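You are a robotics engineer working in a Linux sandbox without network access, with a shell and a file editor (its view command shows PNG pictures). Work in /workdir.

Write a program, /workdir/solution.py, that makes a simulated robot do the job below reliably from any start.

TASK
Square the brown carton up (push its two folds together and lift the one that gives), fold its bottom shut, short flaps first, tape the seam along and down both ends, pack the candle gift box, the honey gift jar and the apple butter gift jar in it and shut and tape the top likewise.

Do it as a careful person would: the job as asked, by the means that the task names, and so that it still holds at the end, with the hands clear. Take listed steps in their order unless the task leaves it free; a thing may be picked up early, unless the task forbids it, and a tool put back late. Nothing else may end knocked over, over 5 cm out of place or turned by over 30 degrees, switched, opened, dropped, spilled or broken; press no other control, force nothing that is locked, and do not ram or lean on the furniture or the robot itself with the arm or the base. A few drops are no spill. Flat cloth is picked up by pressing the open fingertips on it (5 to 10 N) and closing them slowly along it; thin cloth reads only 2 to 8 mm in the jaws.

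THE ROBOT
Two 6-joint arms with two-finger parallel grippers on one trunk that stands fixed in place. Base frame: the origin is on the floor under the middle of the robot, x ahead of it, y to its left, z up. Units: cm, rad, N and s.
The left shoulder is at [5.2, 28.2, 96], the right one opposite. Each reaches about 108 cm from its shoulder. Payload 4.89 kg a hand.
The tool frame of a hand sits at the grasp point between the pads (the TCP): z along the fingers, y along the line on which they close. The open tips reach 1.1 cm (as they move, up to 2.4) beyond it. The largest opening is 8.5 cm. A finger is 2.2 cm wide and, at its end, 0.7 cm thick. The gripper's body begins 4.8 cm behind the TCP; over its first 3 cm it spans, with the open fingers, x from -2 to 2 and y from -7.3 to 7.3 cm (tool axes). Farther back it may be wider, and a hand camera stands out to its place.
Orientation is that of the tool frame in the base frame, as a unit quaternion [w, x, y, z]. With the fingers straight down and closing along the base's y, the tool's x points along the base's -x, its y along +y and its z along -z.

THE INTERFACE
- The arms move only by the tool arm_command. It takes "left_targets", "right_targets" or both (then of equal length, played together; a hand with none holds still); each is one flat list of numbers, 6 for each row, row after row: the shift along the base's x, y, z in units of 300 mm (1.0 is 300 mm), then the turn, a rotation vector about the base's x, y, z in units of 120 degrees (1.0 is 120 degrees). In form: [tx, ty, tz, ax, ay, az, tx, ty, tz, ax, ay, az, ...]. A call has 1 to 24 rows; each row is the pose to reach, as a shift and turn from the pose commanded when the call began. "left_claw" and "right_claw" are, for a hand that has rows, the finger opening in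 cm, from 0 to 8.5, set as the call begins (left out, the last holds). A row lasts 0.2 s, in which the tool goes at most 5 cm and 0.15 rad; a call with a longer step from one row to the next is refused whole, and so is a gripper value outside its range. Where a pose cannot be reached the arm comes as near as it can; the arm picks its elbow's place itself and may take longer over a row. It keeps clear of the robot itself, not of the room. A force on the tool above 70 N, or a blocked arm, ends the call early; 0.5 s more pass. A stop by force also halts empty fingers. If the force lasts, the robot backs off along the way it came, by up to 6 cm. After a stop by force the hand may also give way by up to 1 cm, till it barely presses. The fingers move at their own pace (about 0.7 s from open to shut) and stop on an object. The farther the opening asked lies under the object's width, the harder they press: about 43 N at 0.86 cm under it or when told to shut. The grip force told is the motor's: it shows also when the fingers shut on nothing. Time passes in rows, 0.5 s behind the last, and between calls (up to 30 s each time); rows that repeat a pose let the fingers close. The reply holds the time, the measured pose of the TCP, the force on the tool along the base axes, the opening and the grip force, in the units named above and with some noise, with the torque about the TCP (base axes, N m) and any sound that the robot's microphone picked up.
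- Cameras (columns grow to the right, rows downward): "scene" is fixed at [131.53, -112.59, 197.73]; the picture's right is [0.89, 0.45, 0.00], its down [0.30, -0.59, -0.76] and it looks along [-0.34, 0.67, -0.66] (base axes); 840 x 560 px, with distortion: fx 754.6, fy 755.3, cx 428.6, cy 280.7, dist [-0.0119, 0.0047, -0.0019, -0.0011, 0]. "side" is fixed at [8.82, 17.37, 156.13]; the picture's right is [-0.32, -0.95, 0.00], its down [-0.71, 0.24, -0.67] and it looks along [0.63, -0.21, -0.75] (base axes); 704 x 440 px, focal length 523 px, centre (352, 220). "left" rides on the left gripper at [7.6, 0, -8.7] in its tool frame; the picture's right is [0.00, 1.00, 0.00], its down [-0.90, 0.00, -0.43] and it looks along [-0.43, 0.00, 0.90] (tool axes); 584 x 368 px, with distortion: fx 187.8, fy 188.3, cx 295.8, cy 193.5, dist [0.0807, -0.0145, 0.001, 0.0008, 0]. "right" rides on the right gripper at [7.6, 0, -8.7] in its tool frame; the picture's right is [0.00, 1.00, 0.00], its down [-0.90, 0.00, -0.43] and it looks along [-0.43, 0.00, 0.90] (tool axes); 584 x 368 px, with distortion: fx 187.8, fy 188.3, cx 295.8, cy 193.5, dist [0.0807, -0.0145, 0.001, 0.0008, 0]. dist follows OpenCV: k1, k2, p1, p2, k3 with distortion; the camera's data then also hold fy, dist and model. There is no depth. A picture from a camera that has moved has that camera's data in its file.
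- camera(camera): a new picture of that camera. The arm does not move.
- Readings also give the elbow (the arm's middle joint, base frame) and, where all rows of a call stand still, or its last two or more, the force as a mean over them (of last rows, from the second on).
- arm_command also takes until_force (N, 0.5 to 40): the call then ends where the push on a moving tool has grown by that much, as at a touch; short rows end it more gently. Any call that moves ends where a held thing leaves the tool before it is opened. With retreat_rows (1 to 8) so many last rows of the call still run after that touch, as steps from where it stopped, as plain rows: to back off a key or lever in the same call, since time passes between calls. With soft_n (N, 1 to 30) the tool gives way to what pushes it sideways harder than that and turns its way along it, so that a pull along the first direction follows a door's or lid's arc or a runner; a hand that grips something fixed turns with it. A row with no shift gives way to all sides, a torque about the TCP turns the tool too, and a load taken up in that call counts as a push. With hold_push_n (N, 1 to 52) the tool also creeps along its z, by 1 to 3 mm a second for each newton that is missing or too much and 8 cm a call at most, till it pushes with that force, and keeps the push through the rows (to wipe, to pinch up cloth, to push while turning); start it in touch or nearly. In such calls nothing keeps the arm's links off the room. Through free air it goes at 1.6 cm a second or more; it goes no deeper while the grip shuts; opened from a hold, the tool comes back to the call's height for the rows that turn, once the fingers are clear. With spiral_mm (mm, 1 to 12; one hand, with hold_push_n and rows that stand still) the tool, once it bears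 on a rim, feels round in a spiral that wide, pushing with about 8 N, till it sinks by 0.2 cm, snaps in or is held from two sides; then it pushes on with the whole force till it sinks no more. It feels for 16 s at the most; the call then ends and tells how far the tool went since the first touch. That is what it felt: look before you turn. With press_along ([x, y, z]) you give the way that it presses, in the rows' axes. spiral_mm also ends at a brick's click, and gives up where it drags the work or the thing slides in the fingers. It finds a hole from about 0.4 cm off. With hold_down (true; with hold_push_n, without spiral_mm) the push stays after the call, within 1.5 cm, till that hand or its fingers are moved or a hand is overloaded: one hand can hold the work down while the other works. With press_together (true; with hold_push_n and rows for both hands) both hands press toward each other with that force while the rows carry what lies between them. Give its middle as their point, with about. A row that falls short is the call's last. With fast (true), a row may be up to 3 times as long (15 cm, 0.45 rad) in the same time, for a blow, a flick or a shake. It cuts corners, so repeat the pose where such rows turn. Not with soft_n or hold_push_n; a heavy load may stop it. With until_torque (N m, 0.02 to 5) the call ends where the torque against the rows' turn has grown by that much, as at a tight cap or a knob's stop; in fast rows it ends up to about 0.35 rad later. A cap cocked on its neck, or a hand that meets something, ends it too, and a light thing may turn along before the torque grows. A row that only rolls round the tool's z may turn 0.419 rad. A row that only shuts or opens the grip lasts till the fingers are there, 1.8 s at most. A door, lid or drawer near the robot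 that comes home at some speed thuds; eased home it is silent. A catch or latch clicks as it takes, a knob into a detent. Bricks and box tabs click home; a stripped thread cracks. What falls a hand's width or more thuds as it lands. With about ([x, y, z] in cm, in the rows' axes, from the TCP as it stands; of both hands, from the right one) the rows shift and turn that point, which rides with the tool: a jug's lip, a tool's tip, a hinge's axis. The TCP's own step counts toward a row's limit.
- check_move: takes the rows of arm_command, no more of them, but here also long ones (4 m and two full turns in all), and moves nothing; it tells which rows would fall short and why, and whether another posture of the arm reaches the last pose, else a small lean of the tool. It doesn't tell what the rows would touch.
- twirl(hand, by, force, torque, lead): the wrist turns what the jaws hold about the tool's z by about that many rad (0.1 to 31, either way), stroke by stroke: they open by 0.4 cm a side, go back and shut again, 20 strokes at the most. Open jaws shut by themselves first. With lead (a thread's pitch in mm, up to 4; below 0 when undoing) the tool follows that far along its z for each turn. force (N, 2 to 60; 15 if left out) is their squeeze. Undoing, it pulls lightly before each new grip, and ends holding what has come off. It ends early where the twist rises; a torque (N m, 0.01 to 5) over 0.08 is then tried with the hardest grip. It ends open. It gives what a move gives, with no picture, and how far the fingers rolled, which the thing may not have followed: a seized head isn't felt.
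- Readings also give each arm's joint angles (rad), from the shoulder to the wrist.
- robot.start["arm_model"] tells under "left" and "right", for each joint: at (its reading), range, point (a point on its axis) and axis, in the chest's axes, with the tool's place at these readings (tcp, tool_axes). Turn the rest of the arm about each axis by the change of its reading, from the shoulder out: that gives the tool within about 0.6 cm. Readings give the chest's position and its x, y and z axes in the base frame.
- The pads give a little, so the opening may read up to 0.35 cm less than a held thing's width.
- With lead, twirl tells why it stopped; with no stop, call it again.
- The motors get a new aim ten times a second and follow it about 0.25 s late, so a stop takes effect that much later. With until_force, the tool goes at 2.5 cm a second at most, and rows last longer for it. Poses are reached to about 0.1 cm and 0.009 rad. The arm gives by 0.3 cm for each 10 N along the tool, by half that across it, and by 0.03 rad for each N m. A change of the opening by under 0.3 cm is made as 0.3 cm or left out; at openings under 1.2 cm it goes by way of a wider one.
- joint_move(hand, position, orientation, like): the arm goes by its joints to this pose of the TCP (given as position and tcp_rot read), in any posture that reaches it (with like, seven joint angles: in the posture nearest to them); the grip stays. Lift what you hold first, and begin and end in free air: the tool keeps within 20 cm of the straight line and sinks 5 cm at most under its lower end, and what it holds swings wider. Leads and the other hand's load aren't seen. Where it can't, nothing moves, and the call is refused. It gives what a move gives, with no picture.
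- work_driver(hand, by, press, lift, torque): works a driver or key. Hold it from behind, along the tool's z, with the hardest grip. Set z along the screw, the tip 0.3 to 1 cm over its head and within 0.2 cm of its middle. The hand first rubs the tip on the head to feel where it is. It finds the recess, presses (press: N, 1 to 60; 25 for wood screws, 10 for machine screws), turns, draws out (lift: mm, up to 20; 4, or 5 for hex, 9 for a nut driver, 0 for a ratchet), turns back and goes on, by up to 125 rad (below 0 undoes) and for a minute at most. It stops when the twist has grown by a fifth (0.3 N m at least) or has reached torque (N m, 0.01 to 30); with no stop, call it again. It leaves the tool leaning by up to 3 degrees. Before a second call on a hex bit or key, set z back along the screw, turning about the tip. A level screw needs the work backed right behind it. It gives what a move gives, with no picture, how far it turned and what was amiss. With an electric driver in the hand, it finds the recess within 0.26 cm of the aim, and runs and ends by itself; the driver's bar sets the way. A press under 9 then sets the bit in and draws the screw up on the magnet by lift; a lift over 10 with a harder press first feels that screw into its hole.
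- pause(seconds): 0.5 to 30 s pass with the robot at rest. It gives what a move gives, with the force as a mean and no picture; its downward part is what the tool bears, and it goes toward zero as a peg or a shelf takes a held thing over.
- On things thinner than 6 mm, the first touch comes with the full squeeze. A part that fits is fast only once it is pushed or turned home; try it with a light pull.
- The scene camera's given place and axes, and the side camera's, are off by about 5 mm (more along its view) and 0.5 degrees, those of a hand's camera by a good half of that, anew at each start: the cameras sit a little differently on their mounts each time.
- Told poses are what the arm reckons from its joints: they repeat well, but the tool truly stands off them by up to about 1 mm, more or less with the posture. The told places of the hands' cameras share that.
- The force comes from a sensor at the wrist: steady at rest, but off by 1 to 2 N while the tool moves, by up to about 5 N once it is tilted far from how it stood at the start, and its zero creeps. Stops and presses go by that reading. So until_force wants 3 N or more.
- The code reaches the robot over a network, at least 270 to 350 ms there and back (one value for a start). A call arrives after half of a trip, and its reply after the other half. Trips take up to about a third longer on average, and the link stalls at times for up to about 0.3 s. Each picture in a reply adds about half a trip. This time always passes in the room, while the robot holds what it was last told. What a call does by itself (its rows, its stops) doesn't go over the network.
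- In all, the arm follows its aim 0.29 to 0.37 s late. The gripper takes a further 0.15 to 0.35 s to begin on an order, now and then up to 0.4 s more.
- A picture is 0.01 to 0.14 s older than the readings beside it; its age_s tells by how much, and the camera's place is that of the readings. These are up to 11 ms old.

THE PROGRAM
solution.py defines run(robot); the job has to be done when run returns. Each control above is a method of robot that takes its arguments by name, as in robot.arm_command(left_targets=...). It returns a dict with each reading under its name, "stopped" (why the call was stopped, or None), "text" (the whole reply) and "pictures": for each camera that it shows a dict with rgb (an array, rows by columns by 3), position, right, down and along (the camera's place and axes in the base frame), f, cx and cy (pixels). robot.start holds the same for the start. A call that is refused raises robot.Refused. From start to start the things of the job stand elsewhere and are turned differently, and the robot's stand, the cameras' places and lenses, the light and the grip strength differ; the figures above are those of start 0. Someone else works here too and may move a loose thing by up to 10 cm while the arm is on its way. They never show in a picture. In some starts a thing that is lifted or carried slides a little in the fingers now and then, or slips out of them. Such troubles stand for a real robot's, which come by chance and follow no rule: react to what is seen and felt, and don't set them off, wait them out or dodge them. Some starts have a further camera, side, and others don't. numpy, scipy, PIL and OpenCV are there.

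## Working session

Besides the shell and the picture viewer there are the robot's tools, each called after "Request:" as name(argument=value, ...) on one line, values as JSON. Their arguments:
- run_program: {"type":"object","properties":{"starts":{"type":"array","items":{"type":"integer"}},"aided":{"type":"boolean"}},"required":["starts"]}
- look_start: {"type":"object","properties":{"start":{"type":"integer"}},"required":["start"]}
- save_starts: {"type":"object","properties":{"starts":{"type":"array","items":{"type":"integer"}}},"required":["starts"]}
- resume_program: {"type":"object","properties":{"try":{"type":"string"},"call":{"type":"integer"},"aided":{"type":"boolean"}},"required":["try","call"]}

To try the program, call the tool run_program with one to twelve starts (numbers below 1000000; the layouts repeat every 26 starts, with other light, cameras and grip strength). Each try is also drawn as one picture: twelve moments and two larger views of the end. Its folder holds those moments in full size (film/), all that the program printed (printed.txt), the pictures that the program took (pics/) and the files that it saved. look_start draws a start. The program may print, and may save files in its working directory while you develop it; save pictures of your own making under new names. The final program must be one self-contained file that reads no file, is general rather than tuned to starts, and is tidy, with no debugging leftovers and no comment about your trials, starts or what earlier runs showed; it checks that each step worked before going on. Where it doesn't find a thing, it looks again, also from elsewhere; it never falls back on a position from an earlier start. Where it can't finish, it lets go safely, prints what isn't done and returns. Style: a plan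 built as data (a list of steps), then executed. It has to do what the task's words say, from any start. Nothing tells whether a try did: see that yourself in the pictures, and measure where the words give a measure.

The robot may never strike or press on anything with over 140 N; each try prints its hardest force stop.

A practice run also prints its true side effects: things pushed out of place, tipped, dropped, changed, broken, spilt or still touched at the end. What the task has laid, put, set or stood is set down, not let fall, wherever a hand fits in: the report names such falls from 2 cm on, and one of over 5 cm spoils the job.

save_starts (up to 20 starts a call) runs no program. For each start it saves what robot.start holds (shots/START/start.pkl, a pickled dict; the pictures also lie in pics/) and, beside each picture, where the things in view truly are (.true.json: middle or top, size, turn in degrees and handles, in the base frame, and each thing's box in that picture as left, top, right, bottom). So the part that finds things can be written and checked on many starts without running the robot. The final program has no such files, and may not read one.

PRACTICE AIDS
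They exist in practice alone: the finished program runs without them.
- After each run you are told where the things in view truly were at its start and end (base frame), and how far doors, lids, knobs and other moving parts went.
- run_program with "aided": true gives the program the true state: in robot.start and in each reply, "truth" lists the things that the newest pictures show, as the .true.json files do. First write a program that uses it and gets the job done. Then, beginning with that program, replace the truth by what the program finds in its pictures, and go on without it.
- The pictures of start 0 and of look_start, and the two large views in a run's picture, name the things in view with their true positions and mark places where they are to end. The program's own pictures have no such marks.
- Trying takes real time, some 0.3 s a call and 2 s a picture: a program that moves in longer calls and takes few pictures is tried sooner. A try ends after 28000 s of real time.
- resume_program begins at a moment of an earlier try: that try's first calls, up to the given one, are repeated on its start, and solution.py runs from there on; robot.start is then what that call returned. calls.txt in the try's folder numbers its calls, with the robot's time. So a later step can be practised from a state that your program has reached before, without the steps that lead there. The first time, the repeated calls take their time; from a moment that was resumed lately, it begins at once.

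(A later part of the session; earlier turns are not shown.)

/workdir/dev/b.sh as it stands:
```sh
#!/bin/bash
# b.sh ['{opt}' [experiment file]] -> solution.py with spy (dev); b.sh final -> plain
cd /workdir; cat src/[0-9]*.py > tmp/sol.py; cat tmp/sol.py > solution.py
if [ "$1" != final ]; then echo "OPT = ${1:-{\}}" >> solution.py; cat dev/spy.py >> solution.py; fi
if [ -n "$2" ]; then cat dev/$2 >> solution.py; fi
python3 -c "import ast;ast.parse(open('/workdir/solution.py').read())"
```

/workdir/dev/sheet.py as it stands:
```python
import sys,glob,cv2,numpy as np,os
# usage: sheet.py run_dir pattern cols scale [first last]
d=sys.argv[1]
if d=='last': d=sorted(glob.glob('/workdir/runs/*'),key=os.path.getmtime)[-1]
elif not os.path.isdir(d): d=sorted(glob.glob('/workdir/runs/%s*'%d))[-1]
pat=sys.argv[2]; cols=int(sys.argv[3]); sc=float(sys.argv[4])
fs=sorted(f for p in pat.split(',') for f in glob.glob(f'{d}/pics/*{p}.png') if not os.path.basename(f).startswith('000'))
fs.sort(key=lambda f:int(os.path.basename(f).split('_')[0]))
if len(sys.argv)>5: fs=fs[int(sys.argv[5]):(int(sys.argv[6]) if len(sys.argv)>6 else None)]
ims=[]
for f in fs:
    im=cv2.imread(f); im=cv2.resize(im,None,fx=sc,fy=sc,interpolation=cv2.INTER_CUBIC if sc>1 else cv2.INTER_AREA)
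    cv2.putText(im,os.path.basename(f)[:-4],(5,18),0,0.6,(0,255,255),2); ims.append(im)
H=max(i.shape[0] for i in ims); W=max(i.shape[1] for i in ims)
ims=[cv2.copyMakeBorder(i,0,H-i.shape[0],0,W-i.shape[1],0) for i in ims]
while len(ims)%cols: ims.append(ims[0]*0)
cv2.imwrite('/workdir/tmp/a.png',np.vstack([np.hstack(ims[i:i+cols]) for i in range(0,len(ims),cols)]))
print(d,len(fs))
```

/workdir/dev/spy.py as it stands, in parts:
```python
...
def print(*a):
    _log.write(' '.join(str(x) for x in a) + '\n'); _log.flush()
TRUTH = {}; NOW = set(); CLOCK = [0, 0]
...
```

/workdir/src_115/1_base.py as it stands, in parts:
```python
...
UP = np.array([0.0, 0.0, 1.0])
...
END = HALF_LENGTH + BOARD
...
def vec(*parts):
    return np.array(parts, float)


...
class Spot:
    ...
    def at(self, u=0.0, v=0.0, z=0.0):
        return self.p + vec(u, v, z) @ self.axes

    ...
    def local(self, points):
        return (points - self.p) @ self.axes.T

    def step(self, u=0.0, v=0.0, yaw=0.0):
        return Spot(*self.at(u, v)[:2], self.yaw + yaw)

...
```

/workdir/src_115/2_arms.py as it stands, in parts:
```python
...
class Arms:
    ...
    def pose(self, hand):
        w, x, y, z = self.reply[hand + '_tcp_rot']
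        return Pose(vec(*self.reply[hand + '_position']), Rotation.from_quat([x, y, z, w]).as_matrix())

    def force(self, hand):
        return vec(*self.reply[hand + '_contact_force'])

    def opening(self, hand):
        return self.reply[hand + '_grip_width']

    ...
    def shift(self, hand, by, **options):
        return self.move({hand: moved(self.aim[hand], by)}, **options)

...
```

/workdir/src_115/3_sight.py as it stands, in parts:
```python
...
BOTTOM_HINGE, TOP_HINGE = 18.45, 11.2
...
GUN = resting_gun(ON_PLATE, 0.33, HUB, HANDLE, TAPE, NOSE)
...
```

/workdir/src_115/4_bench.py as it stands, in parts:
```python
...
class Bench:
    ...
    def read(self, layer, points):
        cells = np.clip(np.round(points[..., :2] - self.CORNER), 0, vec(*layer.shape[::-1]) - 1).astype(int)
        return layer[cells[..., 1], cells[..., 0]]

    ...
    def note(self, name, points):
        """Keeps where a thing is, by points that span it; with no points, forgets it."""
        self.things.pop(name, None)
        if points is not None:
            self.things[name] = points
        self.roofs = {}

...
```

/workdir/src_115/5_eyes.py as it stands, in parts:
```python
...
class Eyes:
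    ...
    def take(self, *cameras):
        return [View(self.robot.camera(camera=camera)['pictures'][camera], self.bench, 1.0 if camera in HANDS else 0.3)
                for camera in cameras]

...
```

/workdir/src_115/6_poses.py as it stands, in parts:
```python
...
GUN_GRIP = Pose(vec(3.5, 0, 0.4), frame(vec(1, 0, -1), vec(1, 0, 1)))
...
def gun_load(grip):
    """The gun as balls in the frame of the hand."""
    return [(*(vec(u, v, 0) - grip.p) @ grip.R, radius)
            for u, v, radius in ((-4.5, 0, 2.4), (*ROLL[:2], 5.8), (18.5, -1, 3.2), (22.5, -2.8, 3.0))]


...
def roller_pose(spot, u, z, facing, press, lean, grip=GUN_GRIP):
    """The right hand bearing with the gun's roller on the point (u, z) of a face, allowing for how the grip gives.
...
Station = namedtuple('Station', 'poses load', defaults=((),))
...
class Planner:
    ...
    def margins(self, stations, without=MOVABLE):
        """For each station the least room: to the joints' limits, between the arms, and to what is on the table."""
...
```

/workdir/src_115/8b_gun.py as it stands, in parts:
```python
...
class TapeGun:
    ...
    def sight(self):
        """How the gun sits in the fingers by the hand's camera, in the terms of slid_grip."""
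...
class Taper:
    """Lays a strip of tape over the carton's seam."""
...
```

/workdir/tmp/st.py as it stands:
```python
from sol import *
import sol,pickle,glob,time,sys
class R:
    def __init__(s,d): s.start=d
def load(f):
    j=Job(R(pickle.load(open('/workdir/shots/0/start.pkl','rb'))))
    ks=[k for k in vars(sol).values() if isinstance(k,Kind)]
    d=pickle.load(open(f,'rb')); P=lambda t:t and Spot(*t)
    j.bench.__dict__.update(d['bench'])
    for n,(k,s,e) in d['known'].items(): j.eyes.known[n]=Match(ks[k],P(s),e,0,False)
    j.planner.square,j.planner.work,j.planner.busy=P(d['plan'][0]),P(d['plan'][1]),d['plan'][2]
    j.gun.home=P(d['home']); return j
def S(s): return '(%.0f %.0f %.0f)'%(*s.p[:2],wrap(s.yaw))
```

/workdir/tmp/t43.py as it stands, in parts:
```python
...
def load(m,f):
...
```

```bash
cd /workdir; ls runs/115_start226/ runs/115_start226/pics | tail -30; cat tmp/sheet.py; cat tmp/t66.py; cat dev/spy.py
```

```text
139_right.json
139_right.png
150_left.json
150_left.png
151_right.json
151_right.png
161_left.json
161_left.png
162_right.json
162_right.png
165_right.json
165_right.png
167_right.json
167_right.png
169_right.json
169_right.png
175_right.json
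175_right.png
178_left.json
178_left.png
184_right.json
184_right.png
187_left.json
187_left.png
190_left.json
190_left.png
193_left.json
193_left.png
196_left.json
196_left.png
import sys,glob,cv2,numpy as np
d='/workdir/runs/'+sys.argv[1]+'/pics/'; ims=[]
for n in sys.argv[2:]:
    f=glob.glob(d+'%03d_*.png'%int(n))[0]; im=cv2.resize(cv2.imread(f),(380,240),interpolation=cv2.INTER_AREA)
    cv2.putText(im,n,(2,14),0,.5,(0,255,255),1); ims.append(im)
while len(ims)%4: ims.append(ims[0]*0)
cv2.imwrite('/workdir/tmp/a.png',np.vstack([np.hstack(ims[i:i+4]) for i in range(0,len(ims),4)]))
from st import *
import json
from PIL import Image
def pic(f):
    d=json.load(open(f[:-4]+'.json')); d['rgb']=np.array(Image.open(f).convert('RGB')); return d
st=pickle.load(open('/workdir/shots/0/start.pkl','rb'))
def camrel(p,hand):
    A=np.array([p['right'],p['down'],p['along']]).T
    return hand.R.T@A, hand.R.T@(np.array(p['position'])-hand.p)
for n,a,b,sf in ((226,175,184,'071_start44'),(230,189,197,'107_start22')):
    j=load(sorted(glob.glob('/workdir/runs/%s/state_1??.pkl'%sf))[-1])
    A0,t0=camrel(st['pictures']['right'],j.arms.pose('right'))
    out=[]
    for k in (a,b):
        p=pic('/workdir/runs/115_start%d/pics/%d_right.png'%(n,k))
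        A=np.array([p['right'],p['down'],p['along']]).T
        R=A@A0.T; u,_,vt=np.linalg.svd(R); R=u@vt
        hand=Pose(np.array(p['position'])-R@t0,R)
        j.arms.pose=lambda h,hand=hand:hand
        j.eyes.take=lambda *c,p=p:[View(p,j.bench,1.0)]
        out.append(j.gun.sight())
    print(n,out[0].round(1),out[1].round(1), 'hand',j.planner.work.local(hand.p).round(1))
    j.gun.first_sight=out[0]; print(j.gun.follow(), j.gun.grip.p.round(1))
    j.arms.aim['right']=hand; j.arms.held['right']=GUN; j.bench.note(GUN.name,None); j.arms.aim['left']=aside('left')
    print('headroom',j.arms.headroom('right',hand), 'load z',[round((hand.p+hand.R@np.array(l[:3]))[2]-74-l[3],1) for l in j.arms.load['right']])
    j.gun.home=j.gun.home or Spot(100,-40,10)
    spot=j.gun.resting_place(); g=moved(gun_grip_pose(GUN,spot,j.gun.grip),UP*5); print(S(spot),g.p.round(1),g.R[:,2].round(2),room('right',g),j.arms.headroom('right',g))
    print(j.arms.free_route({'right':g}) is not None)


# ======== development only
import json, traceback, time as _time, builtins
_log = open('log.txt', 'w')
def print(*a):
    _log.write(' '.join(str(x) for x in a) + '\n'); _log.flush()
TRUTH = {}; NOW = set(); CLOCK = [0, 0]
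OPT = globals().get('OPT', {})
class Spy:
    def __init__(s, robot):
        s.r = robot; s.Refused = robot.Refused; s.start = dict(robot.start); s.note(robot.start)
        if OPT.get('noside', False): s.start['pictures'] = {k: v for k, v in s.start['pictures'].items() if k != 'side'}
        s.tl = open('truth.jsonl', 'w'); s.fl = open('forces.txt', 'w')
    def note(s, r):
        t = r.get('truth')
        if t:
            NOW.clear()
            for k in (t['things'] if isinstance(t, dict) else t): TRUTH[k['name']] = k; NOW.add(k['name'])
        CLOCK[0] = r.get('t', CLOCK[0])
    def __getattr__(s, name):
        def call(**kw):
            CLOCK[1] += 1
            r = getattr(s.r, name)(**kw); s.note(r)
            if name == 'camera':
                s.tl.write(json.dumps([CLOCK[1], kw['camera'], r.get('truth')]) + '\n'); s.tl.flush()
            else:
                who = [f.name for f in traceback.extract_stack() if f.name not in ('call', 'play', 'move', 'run', 'attempt', '<module>', 'wrapped', 'shift')][-2:]
                s.fl.write('%d %.0f %s ' % (CLOCK[1], r['t'], '.'.join(who)) + ' '.join('%s %s F%s w%.1f g%.0f' % (h[0], np.round(JOB.planner.work.local(vec(*r[h + '_position'])) if JOB.planner.work else r[h + '_position'], 1), np.round((JOB.planner.work.axes if JOB.planner.work else np.eye(3)) @ r[h + '_contact_force']).astype(int), r[h + '_grip_width'], r[h + '_grip_force']) for h in HANDS) + ' ' + str(r['stopped'] or '')[:60] + ' '.join(re.findall(r'heard:.*', r['text'])) + '\n'); s.fl.flush()
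                extra = [l for l in r['text'].split('\n') if 'out of reach' in l or 'thud' in l or 'snap' in l]
                if r['stopped'] and 'changed' not in r['stopped']: extra.append(r['stopped'])
                if r['stopped'] and 'left the tool' in r['stopped']: extra = ['SLIP z %.0f %.0f' % (r['left_position'][2] - 74, r['right_position'][2] - 74)] + extra[:-1]
                if extra and extra != ['heard: snap']: print('   !!', CLOCK[1], '.'.join(who), [e[:110] for e in extra])
                big = max(norm(r[h + '_contact_force']) for h in HANDS)
                if big > 30 and 'open_up' not in who: print('   force', CLOCK[1], '.'.join(who), round(big))
            return r
        return call
def tflaps(side):
    return [round(TRUTH.get('brown carton %s %s flap' % (s, side), {}).get('now', -999)) for s in ('left', 'right', 'front', 'back')]
def carton_truth(kind):
    c = TRUTH.get('brown carton')
    if not c: return None
    sp = Spot(*c['centre'][:2], c['yaw'])
    if kind is FLAT: return sp.step(7.5)
    if kind is TUBE: return sp
    b = TRUTH.get('brown carton back wall'); l = TRUTH.get('brown carton left wall'); r = TRUTH.get('brown carton right wall')
    for a, bb, along in ((l, r, 0), (c, b, 90)):
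        if a and bb and a['name'] in NOW and bb['name'] in NOW and not (along and kind is LYING):
            d = vec(*bb['centre']) - a['centre']
            return Spot(*((vec(*bb['centre']) + a['centre']) / 2)[:2], bearing(d) + along)
def err(m):
    t = None
    if m.kind.name == 'carton': t = carton_truth(m.kind)
    elif m.kind.name == GUN.name and 'red tape gun' in NOW:
        g = TRUTH['red tape gun']; t = Spot(*g['handles'][0][:2], g['yaw'])
    elif m.kind.name in TRUTH: t = Spot(*TRUTH[m.kind.name]['centre'][:2], TRUTH[m.kind.name]['yaw'])
    e = '' if t is None else 'err %.1f %.1f %.0f' % (*m.spot.local(t.p)[:2], wrap(t.yaw - m.spot.yaw, 180) if m.kind.period else 0)
    if m.kind.name == GUN.name and t: e += ' tilt %s' % g.get('tilt')
    if 'gift' in m.kind.name and t: e += ' tilt %s' % TRUTH[m.kind.name].get('tilt')
    if m.kind is TUBE: e += ' wall %s' % TRUTH.get('brown carton right wall', {}).get('now')
    if m.kind is BOTTOM_UP or m.kind is UPRIGHT: e += ' %s' % tflaps('bottom' if m.kind is BOTTOM_UP else 'top')
    return e
KN = {id(FLAT): 'flat', id(TUBE): 'tube', id(LYING): 'lying', id(BOTTOM_UP): 'botup', id(UPRIGHT): 'upright', id(GUN): 'gun', id(GUN_PLATE_UP): 'gun-plate', id(GUN_ON_EDGE): 'gun-edge', id(GUN_ON_NOSE): 'gun-nose'}
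def show(m): return '%s %.1f %.1f %.0f %s s%.2f%s %s' % (KN.get(id(m.kind), m.kind.name[:6] + ('-lying' if 'jar' in m.kind.name and m.kind.period else '')), *m.spot.p[:2], wrap(m.spot.yaw), [round(x) for x in m.extras] or '', m.score, '' if m.sound else '!', err(m))
_keep = Eyes.keep
def keep(s, m):
    if m.sound: print('   see', CLOCK[1], show(m))
    _keep(s, m)
Eyes.keep = keep
_seek = Eyes.seek
def seek(s, views, *kinds):
    ok = _seek(s, views, *kinds)
    if not ok or len(s.known) == 5: print('   seek', CLOCK[1], kinds[0].name, ok)
    return ok
Eyes.seek = seek
_follow = TapeGun.follow
def follow(s):
    ok = _follow(s)
    if s.slide.any() or not ok: print('   hold', CLOCK[1], (s.grip.p - GUN_GRIP.p).round(1), 'pitch %.1f' % (5 * s.slide[3]), ok)
    return ok
TapeGun.follow = follow
for _n in ('drag', 'flip', 'lay_down'):
    def _w(name, f):
        def wrapped(s, *a):
            print('   do', CLOCK[1], name); return f(s, *a)
        setattr(TapeGun, name, wrapped)
    _w(_n, getattr(TapeGun, _n))
_take_to = Carton.take_to
def take_to(s, m, g):
    print('   do', CLOCK[1], 'carton by', m.spot.local(g.p).round(0)[:2], 'h', s.grip_height(m)); return _take_to(s, m, g)
Carton.take_to = take_to
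_choose = Planner.choose
def choose(s):
    try: _choose(s)
    finally: print('   square %.0f %.0f %.0f m%.1f work %.0f %.0f %.0f m%.1f' % (*s.square.p[:2], s.square.yaw, s.squaring_margins(s.square).min(), *s.work.p[:2], s.work.yaw, s.making_margins(s.work).min()))
Planner.choose = choose
_attempt = Job.attempt
def attempt(s, step):
    print('==', step.what, 'call', CLOCK[1], 't %.0f' % CLOCK[0])
    if OPT.get('until') == step.what: return False
    return _attempt(s, step)
Job.attempt = attempt
_init = Job.__init__
def init(s, robot):
    global JOB
    JOB = s; _init(s, robot)
Job.__init__ = init
_run = run
def run(robot):
    try: _run(Spy(robot))
    except Exception: print(traceback.format_exc()[-700:])
import pickle, glob
def _kinds(): return [k for k in globals().values() if isinstance(k, Kind)]
def _sp(s): return s and (s.p[0], s.p[1], s.yaw)
def _ps(t): return t and Spot(*t)
def dump(j, what):
    ks = _kinds(); p = j.planner
    pickle.dump(dict(what=what, bench={k: v for k, v in j.bench.__dict__.items() if k != 'roofs'}, known={n: (([k is m.kind for k in ks] + [k.name == n for k in ks]).index(True) % len(ks), _sp(m.spot), m.extras) for n, m in j.eyes.known.items()},
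                     plan=(_sp(p.square), _sp(p.work), p.busy), home=_sp(j.gun.home), origin=_sp(getattr(j.gun, 'origin', None))), open('state_%d.pkl' % CLOCK[1], 'wb'))
def restore(j):
    t, c = OPT['resume']; ks = _kinds()
    c0, f = max((n, f) for f in glob.glob('/workdir/runs/%s*/state_*.pkl' % t) for n in [int(f.split('_')[-1][:-4])] if n <= OPT.get('state', c))
    d = pickle.load(open(f, 'rb'))
    j.bench.__dict__.update(d['bench']); CLOCK[1] = c
    for n, (k, s, e) in d['known'].items(): j.eyes.known[n] = Match(ks[k], _ps(s), e, 0, False)
    j.planner.square, j.planner.work, j.planner.busy = _ps(d['plan'][0]), _ps(d['plan'][1]), d['plan'][2]
    j.gun.home = _ps(d['home'])
    if OPT.get('dropped'): j.gun.home = j.gun.home or j.eyes.spot(GUN); j.bench.note(GUN.name, None); j.arms.lost[GUN.name] = 'right', Spot(*j.arms.aim['right'].p[:2]).p
    return d['what']
_attempt2 = Job.attempt
def attempt2(s, step):
    if OPT.get('resume'):
        if 'what' not in OPT: OPT['what'] = restore(s)
        if step.what != OPT['what'] and OPT['what'] not in ('recover', 'tidy'): return True
        del OPT['resume']
        if 'experiment' in globals(): experiment(s); return False
    dump(s, step.what)
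    return _attempt2(s, step)
Job.attempt = attempt2
_inside = Gifts.look_inside
def inside(s, *a):
    lies = _inside(s, *a); how = HANDLING[a[1].name]
    print('   in carton', CLOCK[1], lies and (a[2].local(lies.p) - (how.place[0], how.place[1] - how.offset, 0)).round(1), lies and round(wrap(lies.yaw - a[2].yaw - 90, 180)), lies and misplaced(a[1], a[2], lies)); return lies
Gifts.look_inside = inside
_free = Arms.free_route
def free(s, goals):
    first = s.clearance({h: joints(h, s.aim[h])[0] for h in HANDS}, goals)
    if first[1] < -0.3: print('   tight start', CLOCK[1], '.'.join([f.name for f in traceback.extract_stack()][-4:-1]), first.round(1))
    return _free(s, goals)
Arms.free_route = free
_play = Arms.play
def play(s, paths, *a, **k):
    try: return _play(s, paths, *a, **k)
    except Trouble as t:
        if 'out of reach' in str(t):
            print('   text', [l for l in s.reply['text'].split('\n') if 'reach' in l or 'joint ' in l])
            for h, p in paths.items():
                for q in p[::max(1, len(p) // 5)] + p[-1:]: print('     ', h, q.p.round(1), joints(h, q)[0].round(2), round(joints(h, q)[1], 1))
        raise
Arms.play = play
```

```bash
cd /workdir; python3 tmp/sheet.py 115_start226 165 167 169 175 178 184 187; cp tmp/a.png tmp/a1.png; ls runs/115_start230/pics | tail -22 | tr '\n' ' '; cat dev/x_drop.py
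```

```text
176_right.json 176_right.png 178_right.json 178_right.png 181_right.json 181_right.png 184_right.json 184_right.png 189_right.json 189_right.png 193_left.json 193_left.png 197_right.json 197_right.png 202_left.json 202_left.png 205_left.json 205_left.png 208_left.json 208_left.png 211_left.json 211_left.png 
import random
RND = random.Random()
def _drop(job, kind, hinge):
    """takes the gun and lets it fall somewhere on the ways that it is carried"""
    arms, gun, taper = job.arms, job.gun, job.taper
    spot, top = job.eyes.spot(kind), hinge + 0.4
    at = partial(taper.at, spot)
    gun.take()
    phase = RND.choice(OPT.get('phases', ['rise', 'rise', 'over', 'down', 'travel', 'travel', 'travel']))
    arms.travel({'left': moved(pin_pose(spot, top), spot.v * 12 + UP * 10)})
    way = {'rise': (at(-END - 4, top - 5.4, 180, 0, 42), at(-END - 4, top + 5, 180, 0, 42)),
           'over': (at(-END - 4, top + 5, 180, 0, 42), at(END + 4, top + 5, 90, 0, 0)),
           'down': (at(END + 4, top + 5, 90, 0, 0), at(taper.WAITING, top - 2, 90, 0, 0))}
    share = RND.random()
    if phase == 'travel':
        rows = arms.free_route(at(taper.WAITING, 5, 90, 0, 0))
        arms.move(*({'right': body('right', row['right'])[0]} for row in rows[:max(2, int(len(rows) * (0.3 + 0.7 * share)))]), step=4.5, turn=0.14)
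    else:
        arms.travel(at(taper.WAITING, 5, 90, 0, 0))
        path = [at(taper.WAITING, top - 2, 90, 0, 0), at(END + 4, top + 5, 90, 0, 0), at(-END - 4, top + 5, 180, 0, 42)]
        n = {'down': 1, 'over': 2, 'rise': 3}[phase]
        a, b = way[phase]
        arms.move(*path[:n], {'right': between(a['right'], b['right'], 20)[int(share * 20)]})
    print('-- DROP', CLOCK[1], phase, '%.2f' % share)
    arms.lose('right', GUN)
    arms.play({'right': [arms.aim['right']] * 12}, {'right': 8.5})
    arms.play({'right': [arms.aim['right']] * 4}, {'right': 0})
    if arms.holds('right'): print('   still held', arms.opening('right')); arms.held['right'] = GUN; arms.load['right'] = gun_load(gun.grip); arms.lost.clear()
    job.eyes.take('scene')
    g, c = TRUTH['red tape gun'], carton_truth(kind)
    print('   fell', 'red tape gun' in NOW, spot.local(vec(*g['centre'])).round(0), 'yaw', round(wrap(g['yaw'] - spot.yaw)), 'tilt', g.get('tilt'), 'carton', c and (spot.local(c.p).round(0)[:2], round(wrap(c.yaw - spot.yaw, 180))))
    job.let_go()

_attempt3 = Job.attempt
def attempt3(s, step):
    if not _attempt3(s, step): return False
    if step.what in ('tape the bottom', 'tape the top'):
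        kind, hinge = step.do.args
        RND.seed(int(s.planner.work.p[0] * 1000) + OPT.get('seed', 0) + int(hinge))
        for _ in range(OPT['drops'][kind is UPRIGHT]):
            try: _drop(s, kind, hinge)
            except Trouble as t: print('cannot drop', t); s.let_go()
            if not _attempt3(s, Step('recover', step.do)) or not _attempt3(s, Step('tidy', s.gun.tidy)): return False
    return True
Job.attempt = attempt3
_ptl = TapeGun.place_to_lay
def ptl(s, grip):
    g = _ptl(s, grip); print('   do goal', g.p.round(1)[:2], wrap(g.yaw), 'ease %.1f' % s.ease(GUN, g)); return g
TapeGun.place_to_lay = ptl
```

View /workdir/tmp/a1.png

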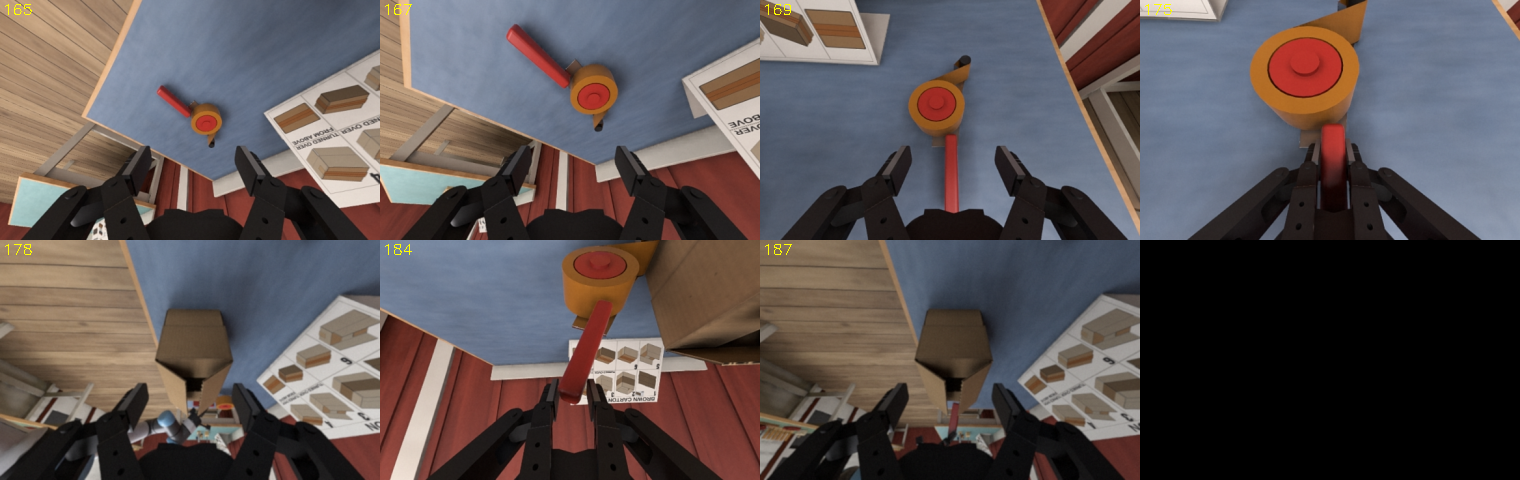

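```bash
cd /workdir; grep -n -i "ROLL\b\|ROLLER\|^HANDLE\|^HUB\|^TAPE\|^ON_\|^GUN" src/1_base.py src/3_sight.py | cut -c1-200; cat > dev/x_end.py <<'EOF'

def _tell(job, tag):
    a = job.arms; w = job.planner.work
    job.eyes.take('scene'); g = TRUTH.get('red tape gun', {})
    print(tag, 'hand', w.local(a.pose('right').p).round(1), 'F', (w.axes @ a.force('right')).round(1), 'T', (w.axes @ a.reply['right_ft_torque']).round(2), 'open', a.opening('right'), a.reply['right_grip_force'],
          'gun', w.local(vec(*g['centre'])).round(1), [w.local(vec(*h)).round(1) for h in g.get('handles', [])], g.get('tilt'), 'sight', job.gun.sight().round(1))
def experiment(job):
    a = job.arms
    a.held['right'] = GUN; a.load['right'] = gun_load(GUN_GRIP); job.bench.note(GUN.name, None)
    _tell(job, 'start')
    for k in range(3):
        a.shift('right', UP * 3, step=0.5); _tell(job, 'up %d' % k)
EOF
ls runs/071_start44/state_* runs/107_start22/state_* | tr '\n' ' '; dev/b.sh '{"resume": ("071_start44", 150), "state": 150}' x_end.py; sed -n 158,168p runs/115_start230/calls.txt
```

```text
src/3_sight.py:251:# The tape gun: its x runs from the middle of the handle toward the roller, its z away from its side plate.
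src/3_sight.py:252:GUN_HALF_WIDTH = 2.9
src/3_sight.py:253:ROLL, ROLL_RADIUS = vec(12.7, 2.9, 0), 5.65
src/3_sight.py:254:ROLLER, ROLLER_RADIUS = vec(23.35, -3.45, 0), 1.25
src/3_sight.py:255:HUB = Part('red plastic', drum(*ROLL[:2], 3.8, (2.4,)))
src/3_sight.py:256:HANDLE = Part('red plastic', block((-6.2, 6.9), (-1.0, 1.0), (-1.6, 1.6)))
src/3_sight.py:257:TAPE = Part('tape', drum(*ROLL[:2], ROLL_RADIUS, (-2.4, 2.4)))
src/3_sight.py:258:NOSE = Part('unseen', drum(*ROLLER[:2], 1.3, (-GUN_HALF_WIDTH, GUN_HALF_WIDTH)))
src/3_sight.py:261:def gun_rest(roll, pitch):
src/3_sight.py:263:    R = spin(vec(0, -1, 0), pitch) @ spin(vec(1, 0, 0), roll)
src/3_sight.py:265:    return Pose(vec(ROLL[0] - ROLL @ R[0], 0, -lowest), R)
src/3_sight.py:274:    return part.points[part.points[:, 1] > ROLL[1]] * vec(1, 1, -1)
src/3_sight.py:277:ON_PLATE, ON_EDGE, ON_NOSE = gun_rest(0, 0), gun_rest(-90, 23), gun_rest(-90, -51.6)
src/3_sight.py:278:GUN = resting_gun(ON_PLATE, 0.33, HUB, HANDLE, TAPE, NOSE)
src/3_sight.py:279:GUN_PLATE_UP = resting_gun(gun_rest(180, 0), 0.25, HANDLE._replace(points=np.minimum(HANDLE.points, 4.5)),
src/3_sight.py:281:GUN_ON_EDGE = resting_gun(ON_EDGE, 0.25, HANDLE, TAPE, NOSE._replace(look='shaded tape'))
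src/3_sight.py:282:GUN_ON_NOSE = resting_gun(ON_NOSE, 0.25, HANDLE, TAPE, NOSE._replace(look='shaded tape'))
src/3_sight.py:283:GUNS = (GUN, GUN_PLATE_UP, GUN_ON_EDGE, GUN_ON_NOSE)
runs/071_start44/state_0.pkl runs/071_start44/state_105.pkl runs/071_start44/state_12.pkl runs/071_start44/state_270.pkl runs/071_start44/state_283.pkl runs/071_start44/state_296.pkl runs/071_start44/state_304.pkl runs/071_start44/state_325.pkl runs/071_start44/state_347.pkl runs/071_start44/state_369.pkl runs/071_start44/state_379.pkl runs/071_start44/state_391.pkl runs/071_start44/state_46.pkl runs/071_start44/state_482.pkl runs/071_start44/state_486.pkl runs/071_start44/state_73.pkl runs/071_start44/state_86.pkl runs/071_start44/state_96.pkl runs/107_start22/state_0.pkl runs/107_start22/state_109.pkl runs/107_start22/state_119.pkl runs/107_start22/state_12.pkl runs/107_start22/state_128.pkl runs/107_start22/state_247.pkl runs/107_start22/state_61.pkl runs/107_start22/state_96.pkl 158 403.4 s camera
159 409.4 s arm_command
160 415.2 s arm_command
161 419.9 s arm_command
162 420.2 s camera
163 421.8 s arm_command
164 423.6 s arm_command
165 425.5 s arm_command
166 425.9 s camera
167 428.0 s arm_command
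168 429.9 s arm_command
```

Request:
resume_program(try="115_start226", call=150, aided=true)

```text
start 226: the program ran to its end; ended at 402 s after 11 calls; force stops 0; side effects: gift gun is still touched; picture: runs/116_start226/film.png
truly, at the start (base frame, cm): brown carton middle [72.0, -9.8, 74.2], turned -39.0 degrees; candle gift box middle [52.3, 15.0, 75.6], turned 80.0 degrees; brown carton inside top [68.8, -13.6, 81.8], turned -39.0 degrees; honey gift jar middle [37.5, 8.6, 77.0], turned 74.0 degrees; apple butter gift jar middle [46.7, 2.0, 77.0], turned -151.0 degrees; brown carton back bottom flap middle [77.6, -26.5, 75.1], turned to 0.0 degrees (shut 90.0, open 0.0); brown carton right bottom flap middle [80.6, -28.5, 74.4], turned to -0.0 degrees (shut 90.0, open 0.0); brown carton front bottom flap middle [66.0, -17.0, 74.2], turned to 0.0 degrees (shut 90.0, open 0.0); brown carton left bottom flap middle [63.6, -14.5, 74.8], turned to 0.0 degrees (shut 90.0, open 0.0); brown carton back wall middle [83.6, -19.3, 75.1], turned to 178.0 degrees (shut 90.0, open 0.0); brown carton right wall middle [86.3, -21.5, 74.4], turned to 2.0 degrees (shut 90.0, open 0.0); brown carton left top flap middle [75.0, -0.6, 74.8], turned to 0.0 degrees (shut 90.0, open 0.0); brown carton left wall middle [69.3, -7.5, 74.8], turned to 2.0 degrees (shut 90.0, open 0.0)
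truly, at the end (base frame, cm): brown carton middle [59.8, -14.9, 87.1], turned -46.0 degrees; candle gift box middle [56.1, 24.1, 75.6], turned -180.0 degrees; brown carton inside top [65.3, -9.5, 92.1], turned -46.0 degrees; honey gift jar middle [37.5, 8.6, 77.0], turned 74.0 degrees; apple butter gift jar middle [40.1, 22.0, 77.0], turned -131.0 degrees; brown carton left bottom flap middle [60.2, -4.3, 92.1], turned to 92.9 degrees (shut 90.0, open 0.0); brown carton left wall middle [57.5, -1.5, 87.1], turned to 89.7 degrees (shut 90.0, open 0.0); red tape gun middle [87.3, -29.0, 93.5], turned 54.0 degrees; brown carton front bottom flap middle [62.0, -12.8, 95.0], turned to 53.3 degrees (shut 90.0, open 0.0); brown carton back bottom flap middle [68.7, -6.3, 95.0], turned to 53.3 degrees (shut 90.0, open 0.0); brown carton right bottom flap middle [70.5, -14.8, 92.4], turned to 88.7 degrees (shut 90.0, open 0.0); brown carton back wall middle [70.9, -4.2, 87.1], turned to 90.3 degrees (shut 90.0, open 0.0); brown carton left top flap middle [57.5, -1.5, 78.2], turned to -0.0 degrees (shut 90.0, open 0.0); brown carton right wall middle [73.1, -17.6, 87.1], turned to 89.7 degrees (shut 90.0, open 0.0); brown carton front top flap middle [59.8, -14.9, 77.8], turned to 0.5 degrees (shut 90.0, open 0.0); brown carton back top flap middle [70.8, -4.2, 77.8], turned to 0.3 degrees (shut 90.0, open 0.0)
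truly, parts that move: brown carton back bottom flap turns from 90 (shut) to 0 (open) degrees: 0 at the start, 0 to 90.3 on the way, 53.3 at the end; brown carton right bottom flap turns from 90 (shut) to 0 (open) degrees: -0 at the start, -0 to 146.7 on the way, 88.7 at the end; brown carton front bottom flap turns from 90 (shut) to 0 (open) degrees: 0 at the start, 0 to 90.3 on the way, 53.3 at the end; brown carton left bottom flap turns from 90 (shut) to 0 (open) degrees: 0 at the start, 0 to 153.1 on the way, 92.9 at the end; brown carton back wall turns from 90 (shut) to 0 (open) degrees: 178 at the start, 45.8 to 178 on the way, 90.3 at the end; brown carton right wall turns from 90 (shut) to 0 (open) degrees: 2 at the start, 2 to 134.2 on the way, 89.7 at the end; brown carton left top flap turns from 90 (shut) to 0 (open) degrees: 0 at the start, 0 to 0 on the way, -0 at the end; brown carton left wall turns from 90 (shut) to 0 (open) degrees: 2 at the start, 2 to 134.2 on the way, 89.7 at the end
```

```bash
cd /workdir; cat runs/116_start226/log.txt | cut -c1-260; ls runs/116_start226/pics | grep png | tr '\n' ' '; python3 - <<'EOF'
import glob,cv2,numpy as np
fs=sorted(glob.glob('/workdir/runs/116_start226/pics/*.png'))
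ims=[]
for f in fs[-8:]:
    im=cv2.imread(f)
    if 'scene' in f: im=im[60:380,150:660]
    im=cv2.resize(im,(380,240)); cv2.putText(im,f.split('/')[-1],(2,14),0,.5,(0,255,255),1); ims.append(im)
cv2.imwrite('/workdir/tmp/a.png',np.vstack([np.hstack(ims[0::2]),np.hstack(ims[1::2])]))
EOF
```

```text
start hand [28.1 -1.4 26.7] F [1.1 1.8 8.2] T [ 0.54  1.78 -0.06] open 3.07 41.4 gun [24.1  1.2 12.2] [array([26.2, -0.5, 21.3])] 101 sight [ 0.2 -6.7 -9.9 15.5]
up 0 hand [28.2 -1.4 29.1] F [ 0.3  0.7 -0.3] T [-0.03  0.62  0.11] open 2.66 41.2 gun [26.6  1.2 13.8] [array([27. , -0.4, 23.2])] 99 sight [11.6 -4.1 -5.2  1. ]
up 1 hand [28.2 -1.4 32. ] F [ 0.5  1.3 -5.4] T [-0.11  0.17  0.07] open 2.26 41.1 gun [29.6  1.2 16.5] [array([28.1, -0.3, 25.8])] 99 sight [11.  -0.4 -1.7 -1.6]
up 2 hand [28.2 -1.4 35.1] F [ 0.6  1.1 -5.6] T [-0.08  0.19  0.07] open 2.26 42.6 gun [29.6  1.2 19.5] [array([28.1, -0.3, 28.8])] 100 sight [11.2 -0.4 -2.1 -1.3]
Not done: tape the bottom; lay the carton on its side; stand it on its bottom; spread the long top flaps; pack the candle gift box; pack the honey gift jar; pack the apple butter gift jar; fold the short top flaps; fold the long top flaps; tape the top; leave 
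185_right.png 186_scene.png 187_right.png 189_scene.png 190_right.png 192_scene.png 193_right.png 195_scene.png 196_right.png 
```

View /workdir/tmp/a.png

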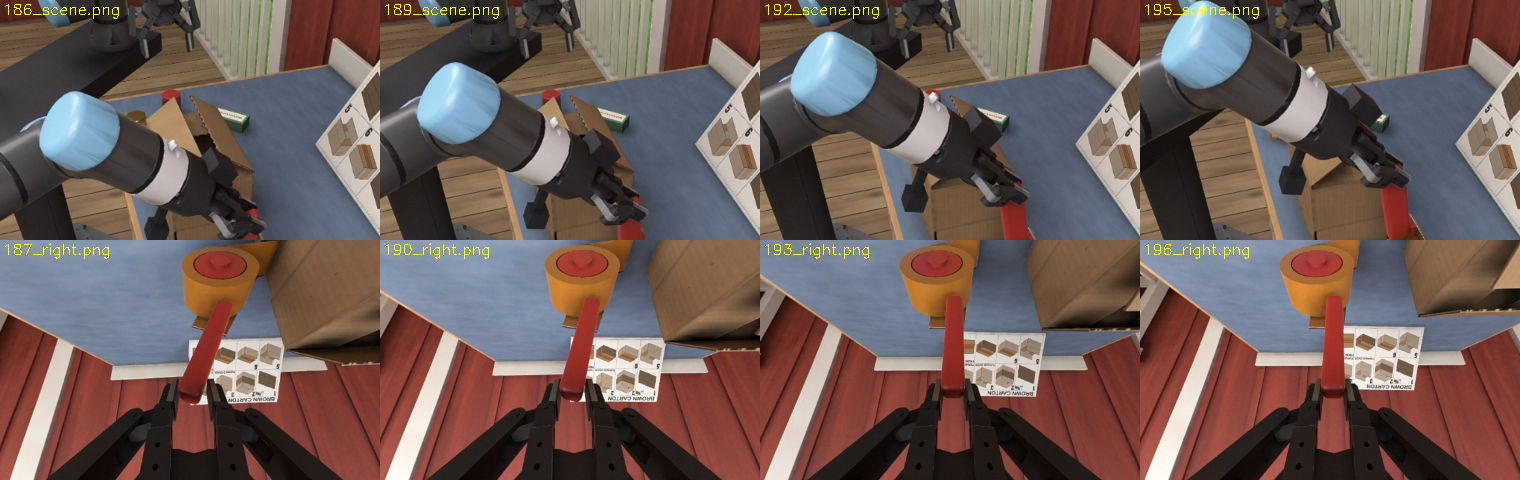

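```bash
cd /workdir; grep -n "def put_down_held" -A22 src/8a_gifts.py; grep -n "def set_down" -A16 src/8a_gifts.py; grep -n "def climb" -A18 src/1_base.py; grep -n "class Spot" -A40 src/1_base.py; cat tmp/st.py; grep -n "^END\|^HALF\|HINGE" src/1_base.py src/3_sight.py | head
```

```text
97:    def put_down_held(self):
98-        for hand, kind in self.arms.held.items():
99-            if kind and kind.name in HANDLING:
100-                self.put_on_table(hand, kind, next(self.planner.parkings(kind, hand), self.eyes.spot(kind).p))
101-
102-    def pick_upright(self, kind):
103-        """Takes a gift with an upright hand and tells which. A hand that has to lean first moves it to a free place."""
104-        for _ in range(3):
105-            hand = self.hands_for(kind)[0]
106-            self.pick(hand, kind)
107-            if not self.lean:
108-                return hand
109-            self.put_on_table(hand, kind, next(self.planner.parkings(kind, hand, -math.inf), self.eyes.spot(kind).p))
110-        raise Trouble(f'there is no room to take the {kind.name} with an upright hand')
111-
112-    def stand_up(self, kind, spot):
113-        """Takes a jar that lies on its side and sets it on a free place, turned up as far as there is room for."""
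114-        def ease(hand, pose):
115-            stations = [Station({hand: pose}), Station({hand: moved(pose, UP * 4 - pose.R[:, 2] * 5)})]
116-            over_table = self.planner.margins(stations, (kind.name,))[0]
117-            return min(*self.planner.margins(stations, ('table', kind.name)), 2.0, 4 * over_table)
118-
119-        def worth(choice):
79:    def set_down(self, hand, kind, pose, height):
80-        self.arms.travel({hand: moved(pose, UP * height)})
81-        self.lower(hand, kind, pose, height)
82-
83-    def lower(self, hand, kind, pose, height):
84-        """Lowers a gift until it stands, lets go only then, and rises again."""
85-        arms = self.arms
86-        if not arms.move({hand: moved(pose, -UP * 1.5)}, step=0.5, until=4.0) or arms.aim[hand].p[2] > pose.p[2] + 2.4:
87-            raise Trouble(f'the {kind.name} did not come to stand')
88-        arms.release(hand, HANDLING[kind.name].width + 0.9)
89-        arms.move({hand: moved(pose, UP * max(height, 9))}, step=2.0)
90-
91-    def put_on_table(self, hand, kind, place, yaws=range(0, 180, 30)):
92-        spots = [Spot(*place[:2], yaw) for yaw in (yaws if kind.period else [0])]
93-        spot = max(spots, key=partial(self.ease_at, hand, kind, lean=self.lean))
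94-        self.set_down(hand, kind, self.best_grasp(hand, kind, spot, self.lean), 3)
95-        self.eyes.expect(kind, spot)
114:def climb(score, state, scales, limits, stride, finest):
115-    """Changes one number of the state at a time, in ever finer strides, for as long as the score grows."""
116-    best = score(state)
117-    while stride >= finest:
118-        before = best
119-        for index, sign in itertools.product(range(len(state)), (1, -1)):
120-            while True:
121-                trial = state.copy()
122-                trial[index] += sign * stride * scales[index]
123-                value = score(trial) if limits[index][0] <= trial[index] <= limits[index][1] else -math.inf
124-                if value <= best + 1e-5:
125-                    break
126-                state, best = trial, value
127-        if best < before + 1e-3:
128-            stride /= 2
129-    return state
130-
131-
132-class Spot:
132:class Spot:
133-    """A place on the table with a heading: u runs along it, v to its left."""
134-
135-    def __init__(self, x, y, yaw=0.0):
136-        self.p, self.yaw = vec(x, y, TABLE), yaw
137-        self.u, self.v = heading(yaw), heading(yaw + 90)
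138-        self.axes = np.array([self.u, self.v, UP])
139-
140-    def at(self, u=0.0, v=0.0, z=0.0):
141-        return self.p + vec(u, v, z) @ self.axes
142-
143-    def world(self, points):
144-        return self.p + np.asarray(points) @ self.axes
145-
146-    def local(self, points):
147-        return (points - self.p) @ self.axes.T
148-
149-    def step(self, u=0.0, v=0.0, yaw=0.0):
150-        return Spot(*self.at(u, v)[:2], self.yaw + yaw)
151-
152-    def toward(self, other, share):
153-        return Spot(*(self.p + (other.p - self.p) * share)[:2], self.yaw + wrap(other.yaw - self.yaw) * share)
154-
155-    def near(self, other, distance, angle=180.0):
156-        return norm(other.p - self.p) <= distance and abs(wrap(other.yaw - self.yaw)) <= angle
157-
158-
from sol import *
import sol,pickle,glob,time,sys
class R:
    def __init__(s,d): s.start=d
def load(f):
    j=Job(R(pickle.load(open('/workdir/shots/0/start.pkl','rb'))))
    ks=[k for k in vars(sol).values() if isinstance(k,Kind)]
    d=pickle.load(open(f,'rb')); P=lambda t:t and Spot(*t)
    j.bench.__dict__.update(d['bench'])
    for n,(k,s,e) in d['known'].items(): j.eyes.known[n]=Match(ks[k],P(s),e,0,False)
    j.planner.square,j.planner.work,j.planner.busy=P(d['plan'][0]),P(d['plan'][1]),d['plan'][2]
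    j.gun.home=P(d['home']); return j
def S(s): return '(%.0f %.0f %.0f)'%(*s.p[:2],wrap(s.yaw))
src/1_base.py:22:HALF_LENGTH, HALF_WIDTH, WALL, FLAP, BOARD = 11.0, 7.5, 11.1, 7.5, 0.35
src/1_base.py:23:HALF_TUBE = WALL / 2 + FLAP
src/1_base.py:24:HALF_FLAT = HALF_LENGTH + HALF_WIDTH + 0.1
src/1_base.py:25:END = HALF_LENGTH + BOARD
src/3_sight.py:231:BOTTOM_HINGE, TOP_HINGE = 18.45, 11.2
src/3_sight.py:235:BOTTOM_UP, UPRIGHT = standing_carton(BOTTOM_HINGE), standing_carton(TOP_HINGE)
```

```bash
cd /workdir; dev/b.sh final; cat > tmp/t67.py <<'EOF'
from st import *
import os,re
best={}
for d in sorted(glob.glob('/workdir/runs/*_start*')):
    n=int(d.split('start')[-1]); fs=glob.glob(d+'/state_*.pkl')
    for f in fs:
        pass
    if len(fs)>=9: best[n%26]=fs
for n in sorted(best):
    fs=sorted(best[n],key=lambda f:int(f.split('_')[-1][:-4]))
    f=[f for f in fs if pickle.load(open(f,'rb'))['what']=='tape the bottom']
    if not f: print(n,'none'); continue
    j=load(f[0]); w=j.planner.work; top=BOTTOM_HINGE+.4; gun=gun_load(GUN_GRIP); W=Taper.WAITING
    out=[]
    for v in (0,8,12):
        s=w.step(0,v)
        st=[Station({'right':roller_pose(s,*p)},gun) for p in ((-END-4,top+5,180,0,42),(0,top+5,135,0,21),(END+4,top+5,90,0,0),(W,top-2,90,0,0),(W,5,90,0,0),(W,0,90,0,0))]
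        out.append(j.planner.margins(st,('table','carton',GUN.name)).round(0).astype(int).tolist())
    print(n,S(w),'inset',[int(j.bench.read(j.bench.inset,w.at(u))) for u in (-20,0,25,45)],*out)
EOF
cd tmp; python3 t67.py
```

```text
0 (66 -7 -45) inset [11, 10, 10, 9] [20, 25, 19, 17, 20, 20] [20, 23, 13, 12, 15, 16] [19, 19, 10, 9, 12, 13]
1 (66 -8 -45) inset [15, 14, 16, 16] [20, 25, 19, 18, 20, 20] [18, 23, 14, 12, 16, 17] [18, 20, 10, 9, 13, 13]
2 (65 -9 -45) inset [13, 13, 13, 13] [20, 24, 20, 18, 20, 20] [20, 25, 15, 13, 17, 18] [20, 21, 12, 10, 14, 15]
3 (66 -9 -44) inset [13, 13, 14, 14] [20, 24, 19, 18, 20, 20] [21, 24, 14, 12, 16, 17] [21, 21, 11, 9, 13, 14]
4 (56 -14 -51) inset [2, 18, 32, 19] [15, 18, 19, 1, 0, 0] [16, 23, 19, 10, -2, -3] [17, 26, 18, 10, 0, 0]
5 (68 -5 -45) inset [8, 8, 7, 8] [19, 27, 18, 16, 20, 21] [20, 21, 12, 10, 14, 15] [17, 17, 9, 7, 11, 12]
6 (67 -5 -45) inset [8, 8, 7, 7] [19, 26, 18, 17, 21, 21] [20, 21, 12, 11, 14, 15] [17, 18, 9, 8, 11, 12]
7 (68 -5 -45) inset [9, 9, 9, 9] [20, 27, 17, 16, 20, 21] [18, 21, 11, 10, 13, 14] [17, 17, 8, 7, 10, 11]
8 (66 -9 -44) inset [13, 13, 14, 14] [20, 24, 20, 18, 20, 20] [21, 24, 14, 12, 16, 17] [19, 21, 11, 9, 13, 14]
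9 (67 -6 -45) inset [11, 11, 11, 12] [20, 26, 19, 17, 20, 20] [20, 22, 13, 11, 15, 16] [19, 19, 10, 8, 12, 13]
10 (66 -9 -44) inset [13, 13, 14, 15] [20, 24, 20, 18, 20, 20] [21, 24, 14, 12, 16, 17] [21, 21, 11, 9, 13, 14]
11 (66 -9 -44) inset [13, 13, 14, 14] [20, 24, 19, 18, 20, 20] [21, 24, 14, 12, 16, 17] [21, 21, 11, 9, 13, 14]
12 (64 -11 -45) inset [16, 16, 16, 16] [20, 22, 20, 19, 19, 19] [20, 27, 16, 14, 18, 19] [18, 23, 13, 12, 15, 16]
13 (58 -16 -53) inset [4, 20, 29, 17] [16, 19, 20, 5, 1, -1] [17, 23, 18, 2, -2, -2] [17, 26, 18, 5, -2, -7]
14 (67 -7 -45) inset [15, 16, 16, 15] [20, 25, 19, 17, 20, 20] [18, 22, 13, 12, 15, 16] [17, 19, 10, 9, 12, 13]
15 (67 -6 -45) inset [11, 12, 11, 11] [19, 26, 19, 17, 21, 21] [20, 22, 13, 12, 15, 16] [18, 19, 10, 8, 12, 13]
16 (66 -7 -45) inset [15, 15, 15, 15] [20, 25, 19, 18, 20, 20] [20, 23, 13, 12, 16, 17] [20, 19, 10, 9, 12, 13]
17 (67 -7 -45) inset [10, 11, 11, 10] [17, 25, 19, 17, 20, 20] [20, 22, 13, 12, 15, 16] [19, 19, 10, 9, 12, 13]
18 (65 -9 -45) inset [13, 13, 13, 13] [20, 24, 20, 18, 20, 20] [20, 24, 14, 13, 17, 18] [20, 21, 11, 10, 14, 15]
19 (66 -7 -45) inset [10, 10, 10, 10] [20, 25, 19, 17, 20, 20] [19, 23, 13, 12, 15, 16] [19, 19, 10, 9, 12, 13]
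20 (65 -10 -44) inset [16, 17, 18, 18] [20, 23, 20, 19, 20, 20] [21, 26, 15, 13, 17, 18] [21, 22, 12, 10, 14, 15]
21 (67 -7 -45) inset [15, 16, 15, 15] [20, 25, 19, 17, 20, 20] [19, 23, 13, 12, 15, 16] [17, 19, 10, 9, 12, 13]
22 (65 -9 -45) inset [13, 13, 13, 13] [20, 24, 20, 19, 20, 20] [19, 25, 15, 13, 17, 18] [18, 21, 12, 10, 14, 15]
23 (66 -9 -44) inset [12, 14, 14, 14] [20, 24, 20, 18, 20, 20] [21, 25, 14, 12, 16, 17] [21, 21, 11, 9, 13, 14]
24 (68 -5 -45) inset [9, 8, 9, 9] [19, 27, 18, 16, 20, 21] [20, 20, 12, 10, 14, 15] [17, 17, 8, 7, 10, 11]
25 (66 -7 -45) inset [10, 10, 11, 10] [20, 25, 19, 17, 20, 20] [18, 23, 13, 12, 16, 17] [17, 19, 10, 9, 12, 13]
```

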